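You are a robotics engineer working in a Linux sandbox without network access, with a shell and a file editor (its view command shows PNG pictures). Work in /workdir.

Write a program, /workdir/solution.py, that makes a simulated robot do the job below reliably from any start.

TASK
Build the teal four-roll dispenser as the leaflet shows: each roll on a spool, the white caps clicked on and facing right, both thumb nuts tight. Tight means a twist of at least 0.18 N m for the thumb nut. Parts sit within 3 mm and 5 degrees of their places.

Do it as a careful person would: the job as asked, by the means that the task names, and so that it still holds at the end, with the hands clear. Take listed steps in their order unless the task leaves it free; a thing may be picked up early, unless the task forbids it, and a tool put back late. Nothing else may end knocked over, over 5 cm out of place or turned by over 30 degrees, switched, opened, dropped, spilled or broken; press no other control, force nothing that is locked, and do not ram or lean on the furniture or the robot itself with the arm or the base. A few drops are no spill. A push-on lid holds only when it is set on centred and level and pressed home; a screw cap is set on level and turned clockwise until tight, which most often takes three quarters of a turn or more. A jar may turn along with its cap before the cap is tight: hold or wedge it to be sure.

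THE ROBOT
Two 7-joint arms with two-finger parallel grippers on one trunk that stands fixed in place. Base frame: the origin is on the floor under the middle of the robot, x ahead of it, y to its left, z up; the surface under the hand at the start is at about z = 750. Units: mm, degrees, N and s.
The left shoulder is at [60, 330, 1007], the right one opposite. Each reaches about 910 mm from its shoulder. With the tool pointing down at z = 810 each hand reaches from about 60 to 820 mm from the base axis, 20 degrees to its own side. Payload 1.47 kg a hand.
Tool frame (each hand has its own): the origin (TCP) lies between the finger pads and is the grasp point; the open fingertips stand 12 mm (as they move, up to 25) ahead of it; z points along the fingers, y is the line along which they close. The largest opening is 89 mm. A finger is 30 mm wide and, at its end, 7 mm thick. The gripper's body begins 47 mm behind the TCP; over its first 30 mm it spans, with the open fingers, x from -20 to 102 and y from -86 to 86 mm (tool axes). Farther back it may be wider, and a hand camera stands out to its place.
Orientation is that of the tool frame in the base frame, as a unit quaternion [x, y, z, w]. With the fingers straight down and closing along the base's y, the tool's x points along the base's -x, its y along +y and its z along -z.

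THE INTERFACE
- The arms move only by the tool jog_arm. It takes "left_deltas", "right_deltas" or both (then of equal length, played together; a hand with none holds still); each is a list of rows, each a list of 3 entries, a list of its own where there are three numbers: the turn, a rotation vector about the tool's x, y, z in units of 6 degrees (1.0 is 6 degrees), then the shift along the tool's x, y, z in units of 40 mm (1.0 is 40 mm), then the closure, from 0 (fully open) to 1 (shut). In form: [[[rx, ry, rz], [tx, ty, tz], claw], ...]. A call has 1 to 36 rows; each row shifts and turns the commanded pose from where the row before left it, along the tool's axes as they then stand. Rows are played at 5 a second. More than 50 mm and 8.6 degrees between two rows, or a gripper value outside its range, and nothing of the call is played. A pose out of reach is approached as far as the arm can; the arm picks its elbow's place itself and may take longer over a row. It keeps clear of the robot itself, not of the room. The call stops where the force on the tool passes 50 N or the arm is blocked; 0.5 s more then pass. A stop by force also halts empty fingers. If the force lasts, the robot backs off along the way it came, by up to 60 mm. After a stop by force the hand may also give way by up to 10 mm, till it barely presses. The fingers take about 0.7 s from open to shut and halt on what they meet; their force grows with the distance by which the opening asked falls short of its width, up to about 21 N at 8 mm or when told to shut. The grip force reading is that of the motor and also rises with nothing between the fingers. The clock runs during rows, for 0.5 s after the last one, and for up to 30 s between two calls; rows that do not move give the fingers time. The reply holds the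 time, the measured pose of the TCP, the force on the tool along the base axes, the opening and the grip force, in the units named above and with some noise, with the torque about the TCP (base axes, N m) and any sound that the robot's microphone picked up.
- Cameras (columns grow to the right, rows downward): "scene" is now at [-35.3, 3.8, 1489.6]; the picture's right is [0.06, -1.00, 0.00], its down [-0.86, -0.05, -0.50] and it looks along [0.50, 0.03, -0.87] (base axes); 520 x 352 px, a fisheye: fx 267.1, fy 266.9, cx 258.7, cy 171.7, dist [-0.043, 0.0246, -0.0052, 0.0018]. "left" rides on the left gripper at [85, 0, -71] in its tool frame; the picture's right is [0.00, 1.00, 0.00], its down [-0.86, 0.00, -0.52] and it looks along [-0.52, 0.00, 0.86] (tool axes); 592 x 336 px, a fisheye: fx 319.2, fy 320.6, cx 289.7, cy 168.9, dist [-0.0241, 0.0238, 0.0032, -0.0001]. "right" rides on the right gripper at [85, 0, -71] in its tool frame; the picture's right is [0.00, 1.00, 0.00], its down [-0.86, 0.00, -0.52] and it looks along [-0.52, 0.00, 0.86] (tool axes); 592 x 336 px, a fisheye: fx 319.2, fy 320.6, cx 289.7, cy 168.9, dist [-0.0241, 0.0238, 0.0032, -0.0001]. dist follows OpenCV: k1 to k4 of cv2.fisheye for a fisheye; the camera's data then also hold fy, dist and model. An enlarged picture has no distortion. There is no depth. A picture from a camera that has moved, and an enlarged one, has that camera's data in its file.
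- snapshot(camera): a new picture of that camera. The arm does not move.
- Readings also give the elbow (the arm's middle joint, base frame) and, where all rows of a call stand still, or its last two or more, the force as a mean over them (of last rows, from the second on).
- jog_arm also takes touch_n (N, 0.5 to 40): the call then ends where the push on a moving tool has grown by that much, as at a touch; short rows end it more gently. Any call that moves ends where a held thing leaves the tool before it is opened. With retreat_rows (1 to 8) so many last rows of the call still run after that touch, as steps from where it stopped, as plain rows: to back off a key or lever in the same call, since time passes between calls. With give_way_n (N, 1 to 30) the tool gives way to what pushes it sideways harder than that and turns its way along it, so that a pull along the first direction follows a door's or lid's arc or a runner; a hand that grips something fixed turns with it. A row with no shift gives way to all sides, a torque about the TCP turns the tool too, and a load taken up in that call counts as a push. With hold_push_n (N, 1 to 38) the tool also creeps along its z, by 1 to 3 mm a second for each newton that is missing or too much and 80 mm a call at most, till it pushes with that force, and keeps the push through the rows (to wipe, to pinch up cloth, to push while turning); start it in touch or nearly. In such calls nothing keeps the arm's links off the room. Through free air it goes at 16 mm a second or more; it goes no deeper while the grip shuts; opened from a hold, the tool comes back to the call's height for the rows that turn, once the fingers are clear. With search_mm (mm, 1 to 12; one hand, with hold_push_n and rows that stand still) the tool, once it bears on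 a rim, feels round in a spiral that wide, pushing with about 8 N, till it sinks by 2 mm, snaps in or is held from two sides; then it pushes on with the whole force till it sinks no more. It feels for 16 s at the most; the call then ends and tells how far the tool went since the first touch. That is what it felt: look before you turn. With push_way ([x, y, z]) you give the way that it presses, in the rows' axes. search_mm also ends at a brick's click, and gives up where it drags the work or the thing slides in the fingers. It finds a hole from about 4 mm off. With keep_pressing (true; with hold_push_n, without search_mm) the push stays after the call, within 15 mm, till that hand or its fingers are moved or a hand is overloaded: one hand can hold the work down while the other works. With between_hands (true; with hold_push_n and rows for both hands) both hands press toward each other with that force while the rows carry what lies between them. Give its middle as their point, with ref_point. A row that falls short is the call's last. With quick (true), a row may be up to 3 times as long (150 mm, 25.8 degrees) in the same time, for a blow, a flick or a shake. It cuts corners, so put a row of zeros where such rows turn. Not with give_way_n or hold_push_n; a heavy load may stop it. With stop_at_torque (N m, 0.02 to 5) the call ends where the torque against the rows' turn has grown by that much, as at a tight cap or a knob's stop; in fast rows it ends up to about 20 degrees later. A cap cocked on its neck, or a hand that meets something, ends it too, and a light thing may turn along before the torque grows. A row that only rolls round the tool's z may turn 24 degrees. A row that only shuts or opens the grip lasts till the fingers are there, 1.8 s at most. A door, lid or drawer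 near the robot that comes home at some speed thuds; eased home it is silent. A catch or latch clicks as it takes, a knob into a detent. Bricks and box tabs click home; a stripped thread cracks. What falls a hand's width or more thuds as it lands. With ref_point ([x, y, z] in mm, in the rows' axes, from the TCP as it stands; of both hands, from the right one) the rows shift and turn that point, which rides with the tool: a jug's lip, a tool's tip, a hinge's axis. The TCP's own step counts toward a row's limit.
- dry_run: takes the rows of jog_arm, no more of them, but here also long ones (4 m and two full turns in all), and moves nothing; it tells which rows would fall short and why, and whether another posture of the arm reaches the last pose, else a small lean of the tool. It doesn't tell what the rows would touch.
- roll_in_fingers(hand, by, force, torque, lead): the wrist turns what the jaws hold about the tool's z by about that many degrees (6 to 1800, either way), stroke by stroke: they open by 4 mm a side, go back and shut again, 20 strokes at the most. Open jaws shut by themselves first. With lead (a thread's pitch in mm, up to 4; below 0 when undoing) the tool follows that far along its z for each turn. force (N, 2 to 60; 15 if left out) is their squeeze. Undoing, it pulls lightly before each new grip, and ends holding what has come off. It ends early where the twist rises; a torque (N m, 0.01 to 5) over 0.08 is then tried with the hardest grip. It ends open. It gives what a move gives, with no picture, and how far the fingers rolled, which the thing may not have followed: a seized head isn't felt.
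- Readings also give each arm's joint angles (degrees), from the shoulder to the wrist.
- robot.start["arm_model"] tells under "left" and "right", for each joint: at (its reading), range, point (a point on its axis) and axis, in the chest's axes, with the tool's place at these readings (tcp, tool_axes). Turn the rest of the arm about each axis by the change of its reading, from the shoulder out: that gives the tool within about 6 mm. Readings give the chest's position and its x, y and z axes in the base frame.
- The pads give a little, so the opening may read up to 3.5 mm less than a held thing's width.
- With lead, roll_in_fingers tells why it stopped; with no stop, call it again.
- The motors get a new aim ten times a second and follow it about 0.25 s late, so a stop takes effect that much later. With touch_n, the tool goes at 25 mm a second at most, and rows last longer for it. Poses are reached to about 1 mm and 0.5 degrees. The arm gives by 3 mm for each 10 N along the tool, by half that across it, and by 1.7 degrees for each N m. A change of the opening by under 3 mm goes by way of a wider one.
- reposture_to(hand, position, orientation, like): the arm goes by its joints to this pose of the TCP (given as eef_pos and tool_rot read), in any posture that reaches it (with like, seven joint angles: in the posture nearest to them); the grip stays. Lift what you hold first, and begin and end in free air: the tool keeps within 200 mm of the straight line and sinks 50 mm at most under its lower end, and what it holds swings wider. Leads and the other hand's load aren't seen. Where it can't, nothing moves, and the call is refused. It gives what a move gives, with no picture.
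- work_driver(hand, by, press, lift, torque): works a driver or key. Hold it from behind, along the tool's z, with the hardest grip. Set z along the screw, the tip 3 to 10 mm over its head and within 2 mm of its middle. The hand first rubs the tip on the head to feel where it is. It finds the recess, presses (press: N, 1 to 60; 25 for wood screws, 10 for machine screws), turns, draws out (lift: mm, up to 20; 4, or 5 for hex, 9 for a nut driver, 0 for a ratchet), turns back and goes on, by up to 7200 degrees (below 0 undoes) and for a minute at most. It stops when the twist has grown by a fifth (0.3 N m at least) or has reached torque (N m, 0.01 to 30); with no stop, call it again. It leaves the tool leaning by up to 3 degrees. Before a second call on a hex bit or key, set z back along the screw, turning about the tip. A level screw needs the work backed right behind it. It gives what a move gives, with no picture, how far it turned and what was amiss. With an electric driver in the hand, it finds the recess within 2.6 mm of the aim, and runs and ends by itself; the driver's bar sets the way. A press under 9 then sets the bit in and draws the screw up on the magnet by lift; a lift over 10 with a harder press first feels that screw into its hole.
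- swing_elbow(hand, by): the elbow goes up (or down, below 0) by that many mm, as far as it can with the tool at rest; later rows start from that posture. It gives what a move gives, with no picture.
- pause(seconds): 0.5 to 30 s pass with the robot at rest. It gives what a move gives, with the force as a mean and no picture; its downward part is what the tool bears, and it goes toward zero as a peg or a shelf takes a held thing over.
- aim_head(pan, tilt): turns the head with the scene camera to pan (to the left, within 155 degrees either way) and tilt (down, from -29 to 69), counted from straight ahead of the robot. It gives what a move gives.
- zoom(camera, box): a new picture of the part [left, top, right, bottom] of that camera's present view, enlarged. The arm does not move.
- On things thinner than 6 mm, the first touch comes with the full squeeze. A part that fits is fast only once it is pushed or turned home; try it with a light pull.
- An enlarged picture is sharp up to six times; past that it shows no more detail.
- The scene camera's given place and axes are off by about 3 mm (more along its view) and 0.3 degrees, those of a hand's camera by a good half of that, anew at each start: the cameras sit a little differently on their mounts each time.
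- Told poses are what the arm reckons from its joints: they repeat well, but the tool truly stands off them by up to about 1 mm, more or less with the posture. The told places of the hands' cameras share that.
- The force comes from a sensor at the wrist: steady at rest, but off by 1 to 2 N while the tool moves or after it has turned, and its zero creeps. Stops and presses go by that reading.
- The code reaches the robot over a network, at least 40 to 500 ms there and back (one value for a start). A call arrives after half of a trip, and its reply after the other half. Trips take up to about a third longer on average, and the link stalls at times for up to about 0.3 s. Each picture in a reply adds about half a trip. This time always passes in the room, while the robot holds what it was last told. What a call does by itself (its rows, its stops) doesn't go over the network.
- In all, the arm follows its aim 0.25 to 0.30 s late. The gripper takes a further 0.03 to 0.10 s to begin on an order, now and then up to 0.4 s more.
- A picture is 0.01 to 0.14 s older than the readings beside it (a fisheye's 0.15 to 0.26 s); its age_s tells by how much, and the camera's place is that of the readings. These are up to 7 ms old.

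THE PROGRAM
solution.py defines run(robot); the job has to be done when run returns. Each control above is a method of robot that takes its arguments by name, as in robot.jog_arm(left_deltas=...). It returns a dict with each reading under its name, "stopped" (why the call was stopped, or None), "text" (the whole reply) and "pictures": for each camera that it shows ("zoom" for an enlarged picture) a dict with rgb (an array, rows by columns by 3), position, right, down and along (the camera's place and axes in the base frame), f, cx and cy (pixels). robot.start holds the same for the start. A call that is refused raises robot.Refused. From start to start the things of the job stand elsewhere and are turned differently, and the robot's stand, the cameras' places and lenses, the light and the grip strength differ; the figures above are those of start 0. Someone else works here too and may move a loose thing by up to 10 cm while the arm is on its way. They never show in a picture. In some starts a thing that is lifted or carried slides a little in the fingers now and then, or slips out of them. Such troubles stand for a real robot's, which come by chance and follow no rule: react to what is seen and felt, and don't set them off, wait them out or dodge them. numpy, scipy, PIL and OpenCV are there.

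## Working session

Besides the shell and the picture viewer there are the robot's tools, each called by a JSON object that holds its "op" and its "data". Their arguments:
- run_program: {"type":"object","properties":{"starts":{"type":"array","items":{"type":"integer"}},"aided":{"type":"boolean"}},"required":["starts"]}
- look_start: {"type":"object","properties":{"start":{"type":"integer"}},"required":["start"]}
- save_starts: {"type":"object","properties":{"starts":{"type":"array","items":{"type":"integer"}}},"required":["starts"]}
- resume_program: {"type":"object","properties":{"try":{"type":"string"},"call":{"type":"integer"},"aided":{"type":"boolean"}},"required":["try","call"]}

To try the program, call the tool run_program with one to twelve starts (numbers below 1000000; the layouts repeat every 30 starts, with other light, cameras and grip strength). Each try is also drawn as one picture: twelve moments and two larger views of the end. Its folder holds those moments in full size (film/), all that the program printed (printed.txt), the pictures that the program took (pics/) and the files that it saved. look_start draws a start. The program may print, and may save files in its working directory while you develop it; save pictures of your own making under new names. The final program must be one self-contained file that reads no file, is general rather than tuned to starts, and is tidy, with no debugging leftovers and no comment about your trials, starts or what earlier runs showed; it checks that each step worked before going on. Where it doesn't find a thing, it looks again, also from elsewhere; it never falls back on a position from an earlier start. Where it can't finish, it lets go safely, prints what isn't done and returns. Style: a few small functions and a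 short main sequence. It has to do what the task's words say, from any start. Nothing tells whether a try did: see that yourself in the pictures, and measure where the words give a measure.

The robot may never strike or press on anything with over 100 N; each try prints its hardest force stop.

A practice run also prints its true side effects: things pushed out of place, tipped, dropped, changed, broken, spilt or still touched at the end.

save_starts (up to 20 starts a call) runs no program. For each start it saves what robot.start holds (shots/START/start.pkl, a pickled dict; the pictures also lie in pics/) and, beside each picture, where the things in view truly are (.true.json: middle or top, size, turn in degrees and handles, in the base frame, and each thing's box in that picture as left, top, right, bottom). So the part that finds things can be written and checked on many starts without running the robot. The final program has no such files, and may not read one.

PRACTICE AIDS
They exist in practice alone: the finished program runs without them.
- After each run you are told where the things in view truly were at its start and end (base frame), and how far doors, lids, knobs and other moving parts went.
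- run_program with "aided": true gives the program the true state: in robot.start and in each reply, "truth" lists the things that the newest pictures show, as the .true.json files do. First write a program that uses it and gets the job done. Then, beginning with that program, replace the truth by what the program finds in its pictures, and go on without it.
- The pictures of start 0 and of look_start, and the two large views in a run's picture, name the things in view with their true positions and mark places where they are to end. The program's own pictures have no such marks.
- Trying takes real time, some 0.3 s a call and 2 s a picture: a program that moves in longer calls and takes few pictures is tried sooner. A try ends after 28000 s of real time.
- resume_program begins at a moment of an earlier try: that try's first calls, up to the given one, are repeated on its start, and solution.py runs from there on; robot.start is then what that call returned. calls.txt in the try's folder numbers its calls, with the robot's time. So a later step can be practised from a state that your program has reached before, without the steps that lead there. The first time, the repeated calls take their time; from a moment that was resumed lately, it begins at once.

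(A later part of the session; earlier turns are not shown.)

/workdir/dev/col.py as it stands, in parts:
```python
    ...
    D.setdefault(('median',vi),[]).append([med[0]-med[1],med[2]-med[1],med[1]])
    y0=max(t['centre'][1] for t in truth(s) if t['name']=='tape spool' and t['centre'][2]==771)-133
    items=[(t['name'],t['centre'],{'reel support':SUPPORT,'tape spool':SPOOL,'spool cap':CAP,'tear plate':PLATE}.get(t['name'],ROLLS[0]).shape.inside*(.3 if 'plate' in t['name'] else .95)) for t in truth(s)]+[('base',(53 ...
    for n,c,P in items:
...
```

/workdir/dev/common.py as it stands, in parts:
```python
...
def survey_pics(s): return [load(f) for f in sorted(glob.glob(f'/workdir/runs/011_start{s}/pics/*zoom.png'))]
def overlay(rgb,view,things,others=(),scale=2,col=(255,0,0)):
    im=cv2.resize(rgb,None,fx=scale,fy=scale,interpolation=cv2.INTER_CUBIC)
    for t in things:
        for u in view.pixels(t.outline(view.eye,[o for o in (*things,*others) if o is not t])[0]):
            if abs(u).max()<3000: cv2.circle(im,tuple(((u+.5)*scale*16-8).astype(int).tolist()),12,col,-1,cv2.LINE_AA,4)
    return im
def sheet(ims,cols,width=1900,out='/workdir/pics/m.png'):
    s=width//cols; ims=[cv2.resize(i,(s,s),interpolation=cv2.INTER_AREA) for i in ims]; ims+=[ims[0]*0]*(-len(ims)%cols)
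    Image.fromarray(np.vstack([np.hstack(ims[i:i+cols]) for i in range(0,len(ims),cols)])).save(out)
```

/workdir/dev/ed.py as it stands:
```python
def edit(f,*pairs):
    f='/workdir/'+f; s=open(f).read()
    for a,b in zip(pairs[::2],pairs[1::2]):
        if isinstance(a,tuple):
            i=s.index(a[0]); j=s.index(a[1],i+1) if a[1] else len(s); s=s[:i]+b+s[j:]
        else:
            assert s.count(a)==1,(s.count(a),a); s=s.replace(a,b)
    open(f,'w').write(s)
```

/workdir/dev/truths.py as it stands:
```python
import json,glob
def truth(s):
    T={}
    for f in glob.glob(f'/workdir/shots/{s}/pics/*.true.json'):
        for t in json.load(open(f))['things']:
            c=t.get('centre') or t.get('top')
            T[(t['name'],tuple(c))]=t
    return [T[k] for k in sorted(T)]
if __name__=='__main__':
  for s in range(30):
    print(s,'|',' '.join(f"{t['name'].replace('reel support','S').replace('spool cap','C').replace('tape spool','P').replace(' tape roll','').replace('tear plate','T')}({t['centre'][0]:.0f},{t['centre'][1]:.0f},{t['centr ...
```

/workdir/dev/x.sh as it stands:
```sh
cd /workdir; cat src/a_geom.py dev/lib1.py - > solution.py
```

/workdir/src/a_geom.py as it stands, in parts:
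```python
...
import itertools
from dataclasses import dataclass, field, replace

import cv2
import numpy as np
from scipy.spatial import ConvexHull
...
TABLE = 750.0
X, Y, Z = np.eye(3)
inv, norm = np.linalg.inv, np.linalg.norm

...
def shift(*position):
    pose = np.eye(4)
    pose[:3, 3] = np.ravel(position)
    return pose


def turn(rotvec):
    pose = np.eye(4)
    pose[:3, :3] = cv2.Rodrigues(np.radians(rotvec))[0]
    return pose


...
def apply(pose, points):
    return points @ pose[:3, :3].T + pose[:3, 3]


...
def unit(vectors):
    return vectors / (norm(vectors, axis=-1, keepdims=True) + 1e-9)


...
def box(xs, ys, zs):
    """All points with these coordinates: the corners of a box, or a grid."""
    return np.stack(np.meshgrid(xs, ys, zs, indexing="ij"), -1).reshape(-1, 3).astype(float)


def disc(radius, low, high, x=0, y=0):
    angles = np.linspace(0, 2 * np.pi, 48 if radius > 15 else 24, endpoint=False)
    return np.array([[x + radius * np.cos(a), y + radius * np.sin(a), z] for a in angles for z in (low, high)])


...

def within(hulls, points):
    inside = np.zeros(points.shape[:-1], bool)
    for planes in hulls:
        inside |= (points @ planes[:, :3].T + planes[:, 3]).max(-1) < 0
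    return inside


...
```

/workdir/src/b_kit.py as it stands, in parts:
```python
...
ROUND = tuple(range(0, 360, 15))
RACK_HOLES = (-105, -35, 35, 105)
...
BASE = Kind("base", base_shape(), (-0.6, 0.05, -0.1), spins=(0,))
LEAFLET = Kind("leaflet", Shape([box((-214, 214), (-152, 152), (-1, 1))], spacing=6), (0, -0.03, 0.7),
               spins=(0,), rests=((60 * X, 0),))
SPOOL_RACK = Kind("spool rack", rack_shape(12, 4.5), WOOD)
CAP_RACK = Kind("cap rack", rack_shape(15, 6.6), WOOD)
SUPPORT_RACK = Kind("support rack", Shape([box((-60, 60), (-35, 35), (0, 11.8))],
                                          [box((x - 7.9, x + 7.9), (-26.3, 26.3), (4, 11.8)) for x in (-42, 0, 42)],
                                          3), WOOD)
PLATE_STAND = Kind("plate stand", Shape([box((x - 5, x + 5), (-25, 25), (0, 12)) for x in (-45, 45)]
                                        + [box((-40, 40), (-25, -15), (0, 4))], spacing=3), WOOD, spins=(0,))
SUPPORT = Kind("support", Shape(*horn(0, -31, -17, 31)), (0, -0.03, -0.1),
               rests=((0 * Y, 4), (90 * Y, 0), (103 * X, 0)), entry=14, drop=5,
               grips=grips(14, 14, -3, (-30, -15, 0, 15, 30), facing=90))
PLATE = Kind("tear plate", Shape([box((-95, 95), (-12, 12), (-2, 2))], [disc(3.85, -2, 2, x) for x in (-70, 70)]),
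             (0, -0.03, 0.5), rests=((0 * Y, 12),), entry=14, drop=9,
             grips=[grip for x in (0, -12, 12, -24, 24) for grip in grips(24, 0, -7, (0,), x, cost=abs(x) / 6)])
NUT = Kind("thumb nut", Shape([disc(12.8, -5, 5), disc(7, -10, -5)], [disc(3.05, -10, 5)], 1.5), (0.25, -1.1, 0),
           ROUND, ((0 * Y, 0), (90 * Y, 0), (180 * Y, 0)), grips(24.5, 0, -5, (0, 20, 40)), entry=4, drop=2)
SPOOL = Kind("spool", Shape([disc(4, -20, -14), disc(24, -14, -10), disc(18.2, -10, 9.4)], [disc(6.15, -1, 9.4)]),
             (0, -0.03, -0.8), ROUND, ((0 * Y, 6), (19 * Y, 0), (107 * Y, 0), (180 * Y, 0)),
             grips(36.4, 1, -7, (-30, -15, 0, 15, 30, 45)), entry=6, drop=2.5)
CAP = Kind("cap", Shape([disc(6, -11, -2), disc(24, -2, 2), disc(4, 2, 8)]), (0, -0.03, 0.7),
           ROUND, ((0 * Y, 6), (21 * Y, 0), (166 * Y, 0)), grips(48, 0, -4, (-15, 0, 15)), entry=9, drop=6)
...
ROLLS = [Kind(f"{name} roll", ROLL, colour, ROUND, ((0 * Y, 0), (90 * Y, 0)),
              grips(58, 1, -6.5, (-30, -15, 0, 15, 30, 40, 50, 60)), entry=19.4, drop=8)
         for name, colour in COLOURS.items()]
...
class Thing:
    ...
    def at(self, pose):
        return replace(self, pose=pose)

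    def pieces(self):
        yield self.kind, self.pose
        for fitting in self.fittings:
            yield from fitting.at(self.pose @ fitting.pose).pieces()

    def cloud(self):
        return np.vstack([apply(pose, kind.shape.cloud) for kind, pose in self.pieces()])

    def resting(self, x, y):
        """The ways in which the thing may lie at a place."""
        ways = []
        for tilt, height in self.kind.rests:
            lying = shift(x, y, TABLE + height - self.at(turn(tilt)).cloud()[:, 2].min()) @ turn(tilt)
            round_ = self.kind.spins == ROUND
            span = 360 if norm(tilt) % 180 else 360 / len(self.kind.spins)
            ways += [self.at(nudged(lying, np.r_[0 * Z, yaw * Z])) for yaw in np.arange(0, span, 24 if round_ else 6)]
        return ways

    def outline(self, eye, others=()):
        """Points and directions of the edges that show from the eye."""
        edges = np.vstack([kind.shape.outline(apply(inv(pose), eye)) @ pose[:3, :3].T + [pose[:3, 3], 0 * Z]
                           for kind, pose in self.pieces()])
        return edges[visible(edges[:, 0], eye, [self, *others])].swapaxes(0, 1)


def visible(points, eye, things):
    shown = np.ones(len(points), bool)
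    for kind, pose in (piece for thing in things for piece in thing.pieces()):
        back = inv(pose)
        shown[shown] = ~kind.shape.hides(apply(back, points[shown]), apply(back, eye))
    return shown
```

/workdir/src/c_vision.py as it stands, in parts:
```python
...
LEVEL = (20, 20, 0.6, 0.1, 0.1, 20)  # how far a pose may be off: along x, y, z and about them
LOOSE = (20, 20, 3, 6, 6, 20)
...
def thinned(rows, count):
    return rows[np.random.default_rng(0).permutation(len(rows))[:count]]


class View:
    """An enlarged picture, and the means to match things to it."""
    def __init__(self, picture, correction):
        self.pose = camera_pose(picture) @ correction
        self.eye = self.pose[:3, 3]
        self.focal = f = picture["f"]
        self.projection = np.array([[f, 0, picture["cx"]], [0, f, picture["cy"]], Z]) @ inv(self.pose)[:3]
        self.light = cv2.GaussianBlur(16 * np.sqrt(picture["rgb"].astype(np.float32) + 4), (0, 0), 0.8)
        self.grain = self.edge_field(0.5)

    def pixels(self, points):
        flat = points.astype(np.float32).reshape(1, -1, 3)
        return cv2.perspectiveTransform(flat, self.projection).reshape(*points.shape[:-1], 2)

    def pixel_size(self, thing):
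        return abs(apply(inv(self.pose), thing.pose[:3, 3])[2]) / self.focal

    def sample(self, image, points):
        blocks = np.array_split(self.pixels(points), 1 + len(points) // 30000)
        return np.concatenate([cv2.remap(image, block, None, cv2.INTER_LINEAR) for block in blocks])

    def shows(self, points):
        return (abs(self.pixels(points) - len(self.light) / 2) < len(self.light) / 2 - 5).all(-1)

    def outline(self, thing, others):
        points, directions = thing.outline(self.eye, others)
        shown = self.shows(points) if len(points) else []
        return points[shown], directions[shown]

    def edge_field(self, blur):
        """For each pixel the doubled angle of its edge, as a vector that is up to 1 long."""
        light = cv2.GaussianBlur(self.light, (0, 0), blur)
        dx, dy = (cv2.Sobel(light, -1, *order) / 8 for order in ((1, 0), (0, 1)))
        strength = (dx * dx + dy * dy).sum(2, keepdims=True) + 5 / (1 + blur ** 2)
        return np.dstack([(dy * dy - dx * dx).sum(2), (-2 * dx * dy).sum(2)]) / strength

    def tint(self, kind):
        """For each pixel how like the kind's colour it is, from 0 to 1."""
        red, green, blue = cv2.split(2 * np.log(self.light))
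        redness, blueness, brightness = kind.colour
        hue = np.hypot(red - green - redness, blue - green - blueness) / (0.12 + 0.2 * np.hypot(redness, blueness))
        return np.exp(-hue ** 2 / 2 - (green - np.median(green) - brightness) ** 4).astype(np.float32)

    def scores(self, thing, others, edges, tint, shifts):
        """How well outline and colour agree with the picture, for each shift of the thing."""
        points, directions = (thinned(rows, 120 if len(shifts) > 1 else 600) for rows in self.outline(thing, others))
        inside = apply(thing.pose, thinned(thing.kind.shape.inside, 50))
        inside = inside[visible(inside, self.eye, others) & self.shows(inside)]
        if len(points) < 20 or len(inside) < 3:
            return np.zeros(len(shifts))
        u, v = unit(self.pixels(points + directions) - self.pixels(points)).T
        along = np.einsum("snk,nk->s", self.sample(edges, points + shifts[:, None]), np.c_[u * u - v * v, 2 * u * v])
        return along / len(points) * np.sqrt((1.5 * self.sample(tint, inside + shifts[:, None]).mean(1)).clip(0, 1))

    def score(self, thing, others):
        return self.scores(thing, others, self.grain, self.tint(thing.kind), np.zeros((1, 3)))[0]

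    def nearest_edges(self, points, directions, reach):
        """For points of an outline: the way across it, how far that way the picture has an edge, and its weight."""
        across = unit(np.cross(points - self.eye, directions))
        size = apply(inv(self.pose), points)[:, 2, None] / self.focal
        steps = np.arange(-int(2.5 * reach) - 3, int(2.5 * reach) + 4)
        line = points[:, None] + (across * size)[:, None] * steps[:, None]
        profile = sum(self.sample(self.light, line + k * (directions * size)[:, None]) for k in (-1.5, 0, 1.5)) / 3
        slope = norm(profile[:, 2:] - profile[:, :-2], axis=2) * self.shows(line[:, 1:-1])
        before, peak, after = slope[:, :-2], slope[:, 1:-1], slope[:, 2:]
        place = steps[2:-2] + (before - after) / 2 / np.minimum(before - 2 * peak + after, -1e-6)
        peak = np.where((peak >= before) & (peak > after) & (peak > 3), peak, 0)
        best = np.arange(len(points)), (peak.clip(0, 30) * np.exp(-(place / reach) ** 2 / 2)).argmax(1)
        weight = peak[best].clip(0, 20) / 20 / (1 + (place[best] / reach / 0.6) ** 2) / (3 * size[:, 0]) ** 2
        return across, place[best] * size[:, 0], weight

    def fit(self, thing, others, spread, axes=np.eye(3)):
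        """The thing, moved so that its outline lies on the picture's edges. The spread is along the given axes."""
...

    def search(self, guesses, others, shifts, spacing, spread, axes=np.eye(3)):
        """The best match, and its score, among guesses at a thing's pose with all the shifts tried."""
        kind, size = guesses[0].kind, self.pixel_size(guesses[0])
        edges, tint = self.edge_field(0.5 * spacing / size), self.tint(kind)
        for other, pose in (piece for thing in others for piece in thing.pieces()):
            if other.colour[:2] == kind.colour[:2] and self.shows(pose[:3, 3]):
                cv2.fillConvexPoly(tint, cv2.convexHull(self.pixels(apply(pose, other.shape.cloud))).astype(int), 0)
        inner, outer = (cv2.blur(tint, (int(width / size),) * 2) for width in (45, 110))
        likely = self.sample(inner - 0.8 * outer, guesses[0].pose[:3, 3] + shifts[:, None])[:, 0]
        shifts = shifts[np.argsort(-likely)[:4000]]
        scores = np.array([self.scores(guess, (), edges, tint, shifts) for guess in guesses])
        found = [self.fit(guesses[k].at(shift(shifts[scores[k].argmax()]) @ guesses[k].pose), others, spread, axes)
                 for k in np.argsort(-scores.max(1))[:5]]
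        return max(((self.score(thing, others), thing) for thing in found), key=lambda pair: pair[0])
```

```bash
cd /workdir && python - <<'EOF'
import sys; sys.path.insert(0,'dev')
from ed import edit
edit('src/b_kit.py',
('    def resting(self, x, y):','    def outline(self, eye, others'),
'''    def resting(self, place):
        """The ways in which the thing may lie at a place, each as a list of its turns."""
        for tilt, height in self.kind.rests:
            lowest = self.at(turn(tilt)).cloud()[:, 2].min()
            span = 360 if norm(tilt) % 180 else 360 / len(self.kind.spins)
            yield [self.at(shift(*place[:2], TABLE + height - lowest) @ turn(yaw * Z) @ turn(tilt))
                   for yaw in np.arange(0, span, 30 if self.kind.spins == ROUND else 6)]

''',
'def visible(points, eye, things):',
'''def stocked(rack, kind, places, height):
    return Thing(rack, np.eye(4), [Thing(kind, shift(x, 0, height)) for x in places])


def visible(points, eye, things):''')
edit('src/c_vision.py',
("        self.grain = self.edge_field(0.5)","    def pixels"),
'''        red, green, blue = cv2.split(2 * np.log(self.light))
        self.colours = np.dstack([red - green, blue - green, green - np.median(green)])
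        self.edge_field, self.tint = cache(self.edge_field), cache(self.tint)

''',
('    def tint(self, kind):','    def nearest_edges'),
'''    def tint(self, kind):
        """For each pixel how like the kind's colour it is, from 0 to 1."""
        red, blue, brightness = cv2.split(self.colours - np.float32(kind.colour))
        hue = np.hypot(red, blue) / np.float32(0.12 + 0.2 * norm(kind.colour[:2]))
        return np.exp(-hue ** 2 / 2 - (brightness ** 2) ** 2)

    def table(self):
        """The sides of the table top, which is the largest patch of the commonest hue."""
        hues = cv2.blur(self.colours[..., :2], (3, 3))
        usual = norm(hues - np.median(hues, axis=(0, 1)), axis=2) < 0.12
        _, labels, stats, _ = cv2.connectedComponentsWithStats(cv2.erode(usual.astype(np.uint8), None))
        rows, columns = np.nonzero(labels == 1 + stats[1:, cv2.CC_STAT_AREA].argmax())
        rays = np.c_[columns, rows, np.ones(len(rows))] @ inv(self.projection[:, :3]).T
        return ConvexHull((self.eye + rays * (TABLE - self.eye[2]) / rays[:, 2:])[:, :2]).equations

    def scores(self, thing, others, blur=0.5, shifts=np.zeros((1, 3))):
        """How well outline and colour agree with the picture, for each shift of the thing."""
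        points, directions = (thinned(rows, 100 if len(shifts) > 1 else 600) for rows in self.outline(thing, others))
        tints = []
        for kind, pose in thing.pieces():
            inside = apply(pose, thinned(kind.shape.inside, 30))
            shown = visible(inside, self.eye, others) & self.shows(inside)
            tints += list(self.sample(self.tint(kind), inside + shifts[:, None]).T[shown])
        if len(points) < 20 or not tints:
            return np.zeros(len(shifts))
        u, v = unit(self.pixels(points + directions) - self.pixels(points)).T
        edges = self.sample(self.edge_field(blur), points + shifts[:, None])
        along = edges.reshape(len(shifts), -1) @ np.c_[u * u - v * v, 2 * u * v].ravel() / len(points)
        return along * np.sqrt(np.clip(1.5 * np.mean(tints, axis=0), 0, 1))

''',
('    def search(self, guesses',None),
'''    def likely(self, thing, others, shifts):
        """The shifts that bring a part onto spots of its colour which no other part explains."""
        tint = self.tint(thing.kind).copy()
        for kind, pose in (piece for other in others for piece in other.pieces()):
            if kind.colour[:2] == thing.kind.colour[:2] and self.shows(pose[:3, 3]):
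                cv2.fillConvexPoly(tint, cv2.convexHull(self.pixels(apply(pose, kind.shape.cloud))).astype(int), 0)
        inner, outer = (cv2.blur(tint, (int(width / self.pixel_size(thing)),) * 2) for width in (45, 110))
        spots = self.sample(inner - 0.8 * outer, thing.pose[:3, 3] + shifts[:, None])[:, 0]
        return shifts[np.argsort(-spots)[:2500]]

    def search(self, guesses, others, shifts, spacing, spread, axes=np.eye(3)):
        """The score of the best match, and that match, among guesses at a thing's pose with all the shifts tried."""
        blur = round(0.5 * spacing / self.pixel_size(guesses[0]), 1)
        scores = np.array([self.scores(guess, (), blur, shifts) for guess in guesses])
        matches = []
        for _ in range(3):
            guess, spot = np.unravel_index(scores.argmax(), scores.shape)
            match = self.fit(guesses[guess].at(shift(shifts[spot]) @ guesses[guess].pose), others, spread, axes)
            matches.append((self.scores(match, others)[0], match))
            scores[max(guess - 1, 0):guess + 2, norm(shifts - shifts[spot], axis=1) < 3 * spacing] = -1
        return max(matches, key=first)


''')
edit('src/a_geom.py','from dataclasses import dataclass, field, replace\n','from dataclasses import dataclass, field, replace\nfrom functools import cache\nfrom operator import itemgetter\n',
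 'inv, norm = np.linalg.inv, np.linalg.norm','inv, norm, first = np.linalg.inv, np.linalg.norm, itemgetter(0)')
EOF
cat > dev/sv.py <<'EOF'
from common import *
def find(view,thing,others,centre,radius,table=None):
    spacing=max(3,thing.kind.shape.radius/25); span=np.arange(-radius,radius,spacing); shifts=box(span,span,0); shifts=shifts[(norm(shifts,axis=1)<radius)&view.shows(centre+shifts)]
    if table is not None: shifts=shifts[within([table],(centre+shifts)[:,:2])]
    out=[]
    for k,g in enumerate(thing.resting(centre)):
        sc,t=view.search(g,others,view.likely(g[0],others,shifts) if thing.kind.grips else shifts,spacing,LOOSE if thing.kind.grips else LEVEL)
        out.append((sc-.03*k,t))
    return max(out,key=first)
N={'support':'reel support','spool':'tape spool','cap':'spool cap'}
ims=[]
def say(sc,t):
    kind=t.kind
    T=[x for x in truth(s) if x['name']==N.get(kind.name,kind.name.replace(' roll',' tape roll'))]
    c=apply(t.pose,(kind.shape.cloud.min(0)+kind.shape.cloud.max(0))/2)
    if T:
        x=min(T,key=lambda x:norm(c-x['centre'])); e='%.0f/%.0f'%(norm(c-x['centre']),np.degrees(np.arccos(t.pose[2,2]))-x['tilt'])
    else: e='(%.0f,%.0f)'%tuple(t.pose[:2,3]-(things[0].pose[:2,3] if things else 0))
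    out.append('%s %.2f %s'%(kind.name[:3],sc,e)); return t
for s in map(int,sys.argv[1:]):
    t0=time.time(); pw,pk,_=survey_pics(s); W,K=View(pw,np.eye(4)),View(pk,np.eye(4)); things=[]; out=[]
    for kind in (BASE,LEAFLET): things.append(say(*find(W,Thing(kind,np.eye(4)),things,np.array([550,-50,TABLE]),400)))
    c=things[0].pose[:3,3]; table=K.table()
    for g in (stocked(SUPPORT_RACK,SUPPORT,(-42,0,42),35),stocked(SPOOL_RACK,SPOOL,RACK_HOLES,26),stocked(CAP_RACK,CAP,RACK_HOLES,17)):
        things+=[Thing(*p) for p in say(*find(K,g,things,c,400,table)).pieces()]
    sc=[K.scores(K.fit(t,[o for o in things if o is not t],(1,1,1,1,1,1)),[o for o in things if o is not t])[0] for t in things]
    out.append(' '.join('%.2f'%x for x in sc))
    lost=[t for t,x in zip(things,sc) if x<.35 and t.kind.grips]; things=[t for t in things if t not in lost]
    for t in lost+[Thing(k,np.eye(4)) for k in (*ROLLS,PLATE,NUT,NUT,PLATE_STAND)]:
        things.append(say(*find(K,t,things,*((things[-3].pose[:3,3],100) if t.kind is PLATE_STAND else (c,450)),table)))
    print(s,'%.0fs'%(time.time()-t0),' | '.join(out)); ims+=[overlay(pk['rgb'],K,things)]
sheet(ims,min(3,len(ims)) if len(ims)!=4 else 2)
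EOF
python dev/sv.py 0 28 9 25 14 17
```

```text
Traceback (most recent call last):
  File "/workdir/dev/sv.py", line 25, in <module>
    things+=[Thing(*p) for p in say(*find(K,g,things,c,400,table)).pieces()]
                                     ~~~~^^^^^^^^^^^^^^^^^^^^^^^^
  File "/workdir/dev/sv.py", line 4, in find
    if table is not None: shifts=shifts[within([table],(centre+shifts)[:,:2])]
                                        ~~~~~~^^^^^^^^^^^^^^^^^^^^^^^^^^^^^^^
  File "/workdir/solution.py", line 95, in within
ValueError: matmul: Input operand 1 has a mismatch in its core dimension 0, with gufunc signature (n?,k),(k,m?)->(n?,m?) (size 3 is different from 2)
```

View /workdir/pics/m.png

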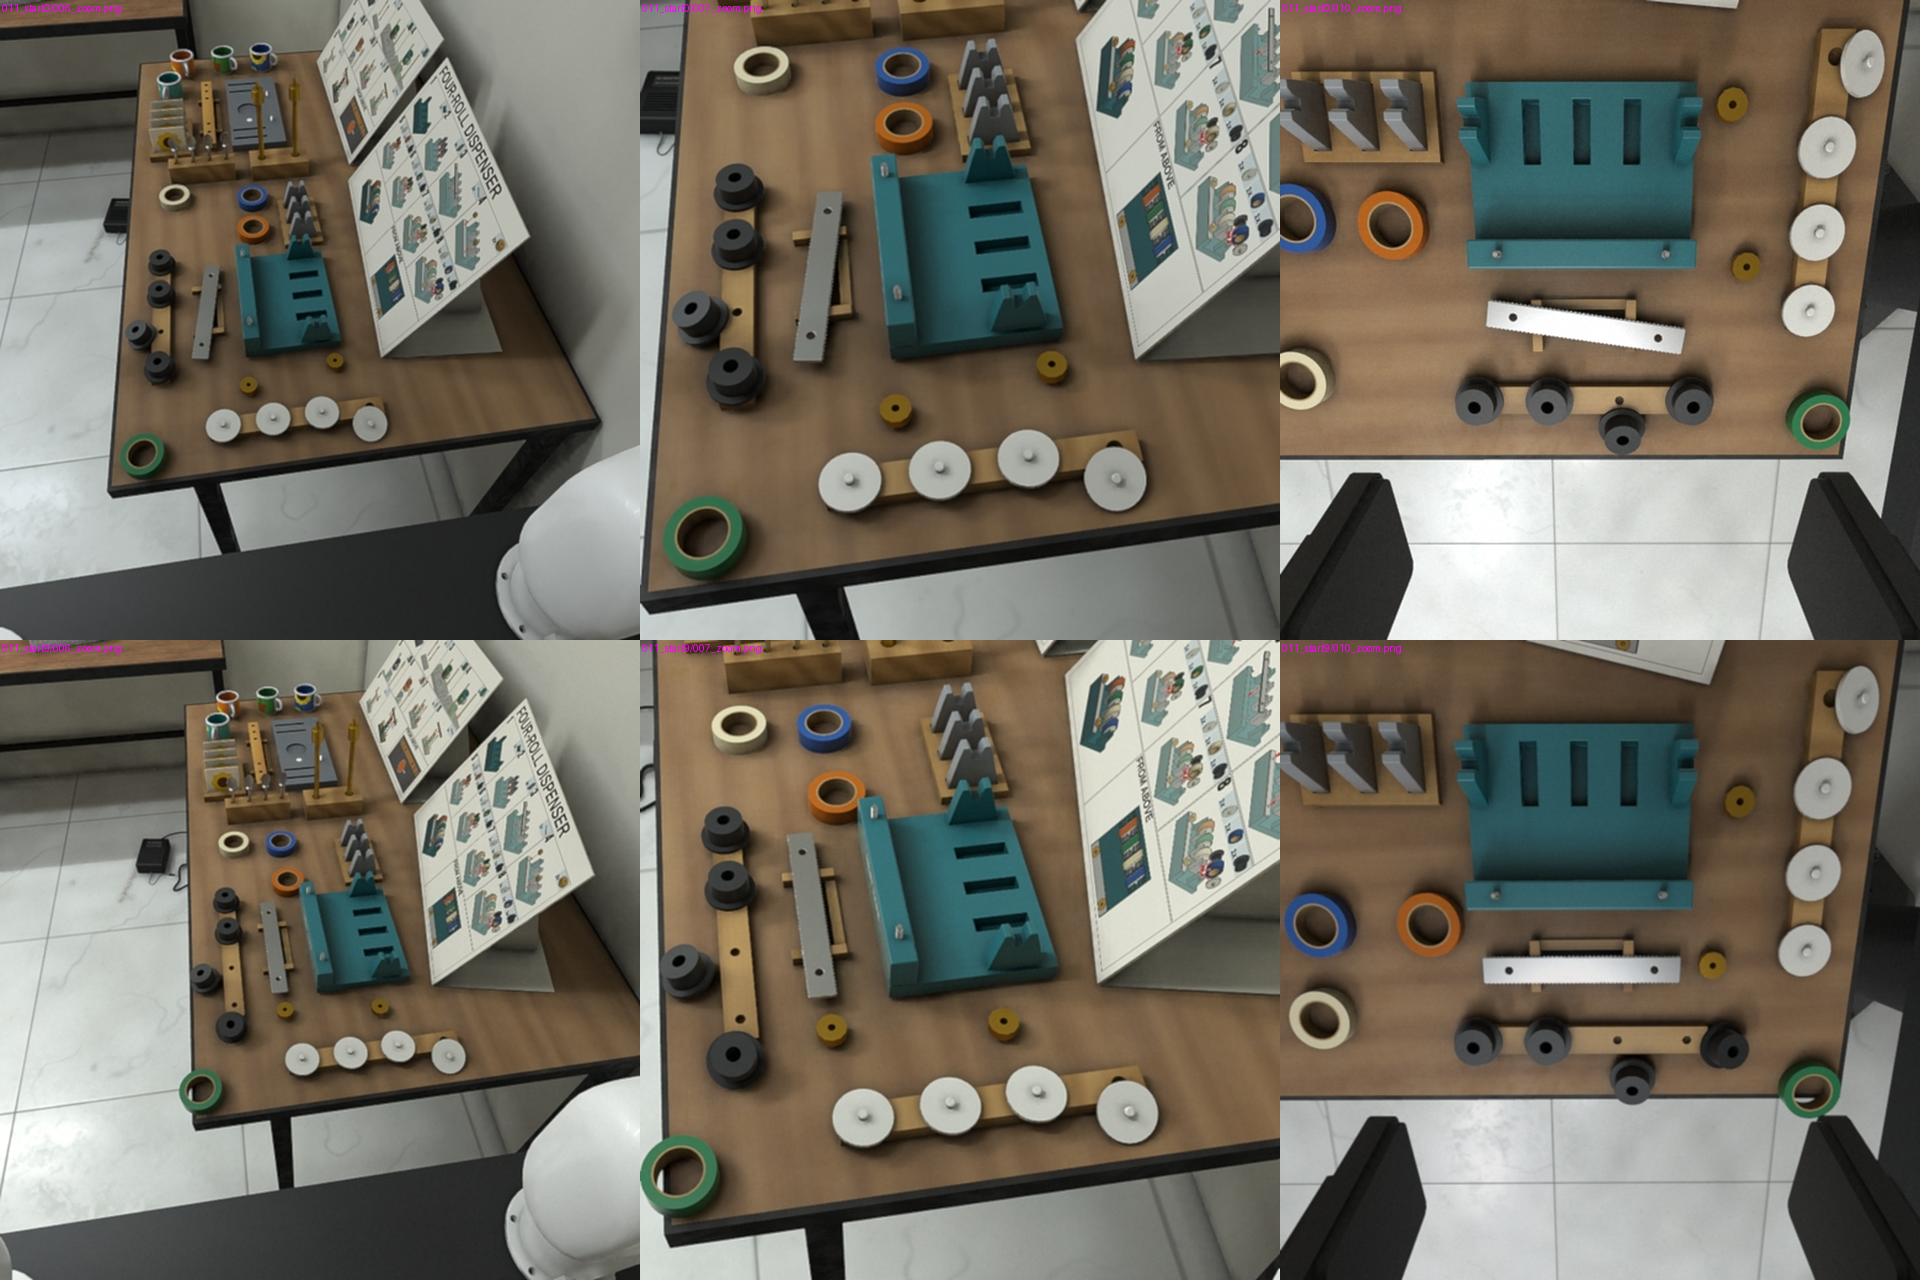

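```bash
cd /workdir && python - <<'EOF'
import sys; sys.path.insert(0,'dev')
from ed import edit
edit('src/a_geom.py',"inside |= (points @ planes[:, :3].T + planes[:, 3]).max(-1) < 0","inside |= (points @ planes[:, :-1].T + planes[:, -1]).max(-1) < margin","def within(hulls, points):","def within(hulls, points, margin=0):")
edit('dev/sv.py',"(centre+shifts)[:,:2])]","(centre+shifts)[:,:2],20)]")
EOF
export OMP_NUM_THREADS=1 OPENBLAS_NUM_THREADS=1; python dev/sv.py 0 28 9 25 14 17
```

```text
0 19s bas 0.61 (546,-103) | lea 0.97 (82,-192) | sup 0.15 (-93,-105) | spo 0.16 (-81,-110) | cap 0.30 (-150,-103) | 0.71 1.00 0.17 0.12 0.23 0.01 0.04 0.01 0.00 0.06 0.04 -0.10 0.00 0.27 0.01 0.81 | sup 0.56 232/92 | sup 0.69 231/90 | sup 0.47 252/103 | spo 0.20 396/18 | spo 0.24 391/19 | spo 0.25 401/177 | spo 0.22 396/179 | cap 0.00 246/-25 | cap 0.00 246/-25 | cap 0.00 246/-25 | ora 0.12 306/101 | gre 0.05 394/92 | cre 0.36 493/93 | blu 0.04 378/93 | tea 0.00 346/0 | thu 0.00 (-154,-191) | thu 0.00 (-154,-192) | pla 0.41 (-92,-130)
28 40s bas 0.60 (538,-114) | lea 0.87 (74,-249) | sup 0.59 (186,-14) | spo 0.49 (1,242) | cap 0.60 (-213,48) | 0.72 0.92 0.70 0.60 0.56 0.58 0.75 0.71 0.03 0.68 0.72 0.72 0.02 0.83 0.82 0.81 | spo 0.47 162/21 | cap 0.88 7/-7 | ora 0.76 7/0 | gre 0.92 5/1 | cre 0.81 8/1 | blu 0.72 8/0 | tea 0.89 6/-1 | thu 0.87 (-116,-81) | thu 0.87 (-137,114) | pla 0.39 (-98,200)
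9 27s bas 0.67 (539,-214) | lea 0.97 (86,-191) | sup 0.37 (235,-182) | spo 0.19 (-97,-55) | cap 0.46 (-19,-203) | 0.71 0.99 0.00 0.50 0.29 0.20 0.36 0.14 0.13 0.14 0.00 0.00 0.00 0.00 0.00 0.55 | sup 0.47 282/92 | sup 0.51 135/2 | spo 0.24 399/3 | spo 0.41 478/27 | spo 0.53 478/23 | spo 0.38 427/90 | cap 0.53 150/138 | cap 0.47 586/2 | cap 0.18 189/-26 | ora 0.14 253/88 | gre 0.32 477/94 | cre 0.69 456/5 | blu 0.27 351/95 | tea 0.00 458/0 | thu 0.06 (-74,-60) | thu 0.06 (126,-90) | pla 0.00 (122,-232)Traceback (most recent call last):
  File "/workdir/dev/sv.py", line 31, in <module>
    print(s,'%.0fs'%(time.time()-t0),' | '.join(out)); ims+=[overlay(pk['rgb'],K,things)]
                                                             ~~~~~~~^^^^^^^^^^^^^^^^^^^^
  File "/workdir/dev/common.py", line 14, in overlay
    for u in view.pixels(t.outline(view.eye,[o for o in (*things,*others) if o is not t])[0]):
             ~~~~~~~~~~~^^^^^^^^^^^^^^^^^^^^^^^^^^^^^^^^^^^^^^^^^^^^^^^^^^^^^^^^^^^^^^^^^^^^^
  File "/workdir/solution.py", line 314, in pixels
AttributeError: 'NoneType' object has no attribute 'reshape'
```

```bash
cd /workdir && python - <<'EOF'
import sys; sys.path.insert(0,'dev')
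from ed import edit
edit('src/c_vision.py',('    def table(self):','        _, labels'),
'''    def table(self, middle):
        """The sides of the table top, which is the largest patch of the usual hue round a place on it."""
        hues = cv2.blur(self.colours[..., :2], (3, 3))
        usual = norm(hues - np.median(self.sample(hues, middle + disc(170, 0, 0)[None]), axis=1), axis=2) < 0.12
''',
'''        flat = points.astype(np.float32).reshape(1, -1, 3)
        return cv2.perspectiveTransform(flat, self.projection).reshape(*points.shape[:-1], 2)''',
'''        flat = np.asarray(points, np.float32).reshape(1, -1, 3)
        flat = cv2.perspectiveTransform(flat, self.projection) if flat.size else flat
        return flat.reshape(*points.shape[:-1], 2)''',
"self.shows(points) if len(points) else []","self.shows(points)")
edit('dev/sv.py',"K.table()","K.table(c)")
EOF
export OMP_NUM_THREADS=1 OPENBLAS_NUM_THREADS=1; python -m cProfile -s tottime dev/sv.py 0 28 9 25 14 17 | head -32 | cut -c1-600
```

```text
0 40s bas 0.61 (546,-103) | lea 0.97 (82,-192) | sup 0.61 (188,-13) | spo 0.48 (0,244) | cap 0.60 (-214,46) | 0.72 0.99 0.68 0.63 0.59 0.58 0.71 0.69 0.01 0.69 0.68 0.61 -0.01 0.82 0.82 0.80 | spo 0.69 13/-2 | cap 0.91 10/-15 | ora 0.80 16/1 | gre 0.91 10/2 | cre 0.87 18/2 | blu 0.76 17/1 | tea 0.88 12/5 | thu 0.89 (-129,-24) | thu 0.85 (-153,112) | pla 0.51 (-46,246)
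28 41s bas 0.60 (538,-114) | lea 0.87 (74,-249) | sup 0.59 (186,-14) | spo 0.49 (1,242) | cap 0.60 (-213,48) | 0.72 0.92 0.70 0.60 0.56 0.58 0.75 0.71 0.03 0.68 0.72 0.72 0.02 0.83 0.82 0.81 | spo 0.47 162/20 | cap 0.88 7/-7 | ora 0.76 7/0 | gre 0.92 5/1 | cre 0.81 8/1 | blu 0.72 8/0 | tea 0.89 6/-1 | thu 0.87 (-116,-81) | thu 0.87 (-137,114) | pla 0.39 (-98,200)
9 36s bas 0.67 (539,-214) | lea 0.97 (86,-191) | sup 0.60 (186,-13) | spo 0.37 (-1,242) | cap 0.61 (-213,116) | 0.71 0.98 0.68 0.58 0.59 0.58 0.63 0.01 0.01 0.73 0.73 0.46 0.83 0.82 0.83 0.01 | spo 0.84 9/-4 | spo 0.64 6/-0 | cap 0.90 7/-15 | ora 0.79 7/1 | gre 0.74 9/6 | cre 0.86 6/1 | blu 0.77 6/0 | tea 0.85 6/1 | thu 0.89 (-141,21) | thu 0.84 (-127,166) | pla 0.33 (-41,201)
25 42s bas 0.62 (538,-110) | lea 0.89 (88,-198) | sup 0.58 (185,-13) | spo 0.51 (-1,242) | cap 0.44 (-212,46) | 0.70 0.99 0.68 0.57 0.59 0.59 0.61 0.03 0.66 0.65 0.66 0.53 0.01 0.09 0.80 0.80 | spo 0.59 2/1 | cap 0.92 5/-17 | cap 0.82 7/1 | ora 0.76 3/1 | gre 0.89 3/1 | cre 0.87 1/1 | blu 0.76 3/0 | tea 0.88 3/1 | thu 0.87 (-156,90) | thu 0.86 (-149,42) | pla 0.43 (-1,137)
14 41s bas 0.68 (525,-205) | lea 0.53 (-361,104) | sup 0.64 (185,-13) | spo 0.35 (1,242) | cap 0.71 (-212,117) | 0.74 0.74 0.70 0.66 0.64 0.63 0.67 0.03 -0.04 0.75 0.75 0.48 0.85 0.83 0.83 0.05 | spo 0.73 11/-0 | spo 0.66 10/-1 | cap 0.80 11/-4 | ora 0.84 11/1 | gre 0.92 10/1 | cre 0.86 11/0 | blu 0.79 11/0 | tea 0.86 11/1 | thu 0.89 (-141,21) | thu 0.88 (-152,123) | pla 0.27 (52,236)
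17 41s bas 0.61 (540,-108) | lea 0.95 (6,-241) | sup 0.60 (185,-14) | spo 0.23 (-81,234) | cap 0.65 (-212,47) | 0.71 0.97 0.66 0.61 0.57 0.62 0.18 0.07 0.45 0.33 0.00 0.74 0.09 0.82 0.80 0.81 | spo 0.82 6/0 | spo 0.69 12/5 | spo 0.68 5/-6 | cap 0.77 5/-4 | ora 0.79 6/0 | gre 0.88 7/1 | cre 0.82 7/1 | blu 0.73 6/0 | tea 0.87 6/1 | thu 0.89 (-126,47) | thu 0.85 (-134,117) | pla 0.30 (-6,263)
         21081098 function calls (21049820 primitive calls) in 246.612 seconds

   Ordered by: internal time

   ncalls  tottime  percall  cumtime  percall filename:lineno(function)
     3372   77.584    0.023  204.676    0.061 solution.py:354(scores)
    33776   39.309    0.001   39.309    0.001 {remap}
    59855   28.851    0.000   28.851    0.000 {perspectiveTransform}
   480353   19.159    0.000   19.159    0.000 {built-in method numpy.asarray}
    32731   13.294    0.000  102.227    0.003 solution.py:320(sample)
  1068298    9.776    0.000    9.776    0.000 {method 'reduce' of 'numpy.ufunc' objects}
    62703    9.402    0.000   31.414    0.001 solution.py:125(hides)
   136529    3.458    0.000    6.638    0.000 solution.py:92(within)
     7884    2.700    0.000   10.757    0.001 solution.py:369(nearest_edges)
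   137121    2.239    0.000    4.151    0.000 function_base.py:26(linspace)
    78483    1.900    0.000    6.069    0.000 numeric.py:1556(cross)
   259795    1.887    0.000    1.887    0.000 {built-in method numpy.asanyarray}
      306    1.689    0.006    1.689    0.006 {method 'encode' of 'ImagingEncoder' objects}
   473776    1.436    0.000    2.199    0.000 numeric.py:1420(normalize_axis_tuple)
    81981    1.386    0.000    2.675    0.000 _linalg.py:557(inv)
   157147    1.363    0.000    1.363    0.000 solution.py:43(apply)
    11037    1.295    0.000   35.906    0.003 solution.py:274(visible)
   157874    1.256    0.000    3.494    0.000 _linalg.py:2623(norm)
    31536    1.153    0.000    4.664    0.000 solution.py:375(<genexpr>)
      187    1.123    0.006  232.595    1.244 solution.py:413(search)
    12294    1.073    0.000    1.518    0.000 solution.py:295(thinned)
```

```bash
cd /workdir && cat > /tmp/a.py <<'EOF'
import sys; sys.path.insert(0,'/workdir/dev')
from common import *
ims=[]
for s in (0,14,17,28):
    pw,pk,ph=survey_pics(s)
    for p in (pk,ph):
        K=View(p,np.eye(4)); c=K.colours
        yel=-c[...,1]-c[...,0]*.5
        ims.append(np.dstack([np.clip((yel+.1)*500,0,255)]*3).astype(np.uint8))
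        off=-100 if s==14 else 0
        t=K.sample(c,np.array([535,-109+off,750])+disc(170,0,0)[None]); print(s,np.median(t,axis=1),np.median(K.sample(c,box((535,605),133+off+np.arange(-6,7),762)[None]),axis=1))
sheet(ims,4,1600)
EOF
python /tmp/a.py
```

```text
0 [[ 0.17 -0.26 -0.08]] [[ 0.12 -0.25 -0.09]]
0 [[ 0.2  -0.26  0.  ]] [[ 0.17 -0.27  0.38]]
14 [[ 0.25 -0.27  0.02]] [[ 0.24 -0.36  0.05]]
14 [[ 0.19 -0.18  0.  ]] [[ 0.17 -0.23  0.4 ]]
17 [[ 0.26 -0.31 -0.05]] [[ 0.15 -0.27 -0.01]]
17 [[ 0.26 -0.27  0.  ]] [[ 0.24 -0.31  0.41]]
28 [[ 0.28 -0.35 -0.03]] [[ 0.14 -0.25 -0.08]]
28 [[ 0.21 -0.26  0.  ]] [[ 0.17 -0.29  0.38]]
```

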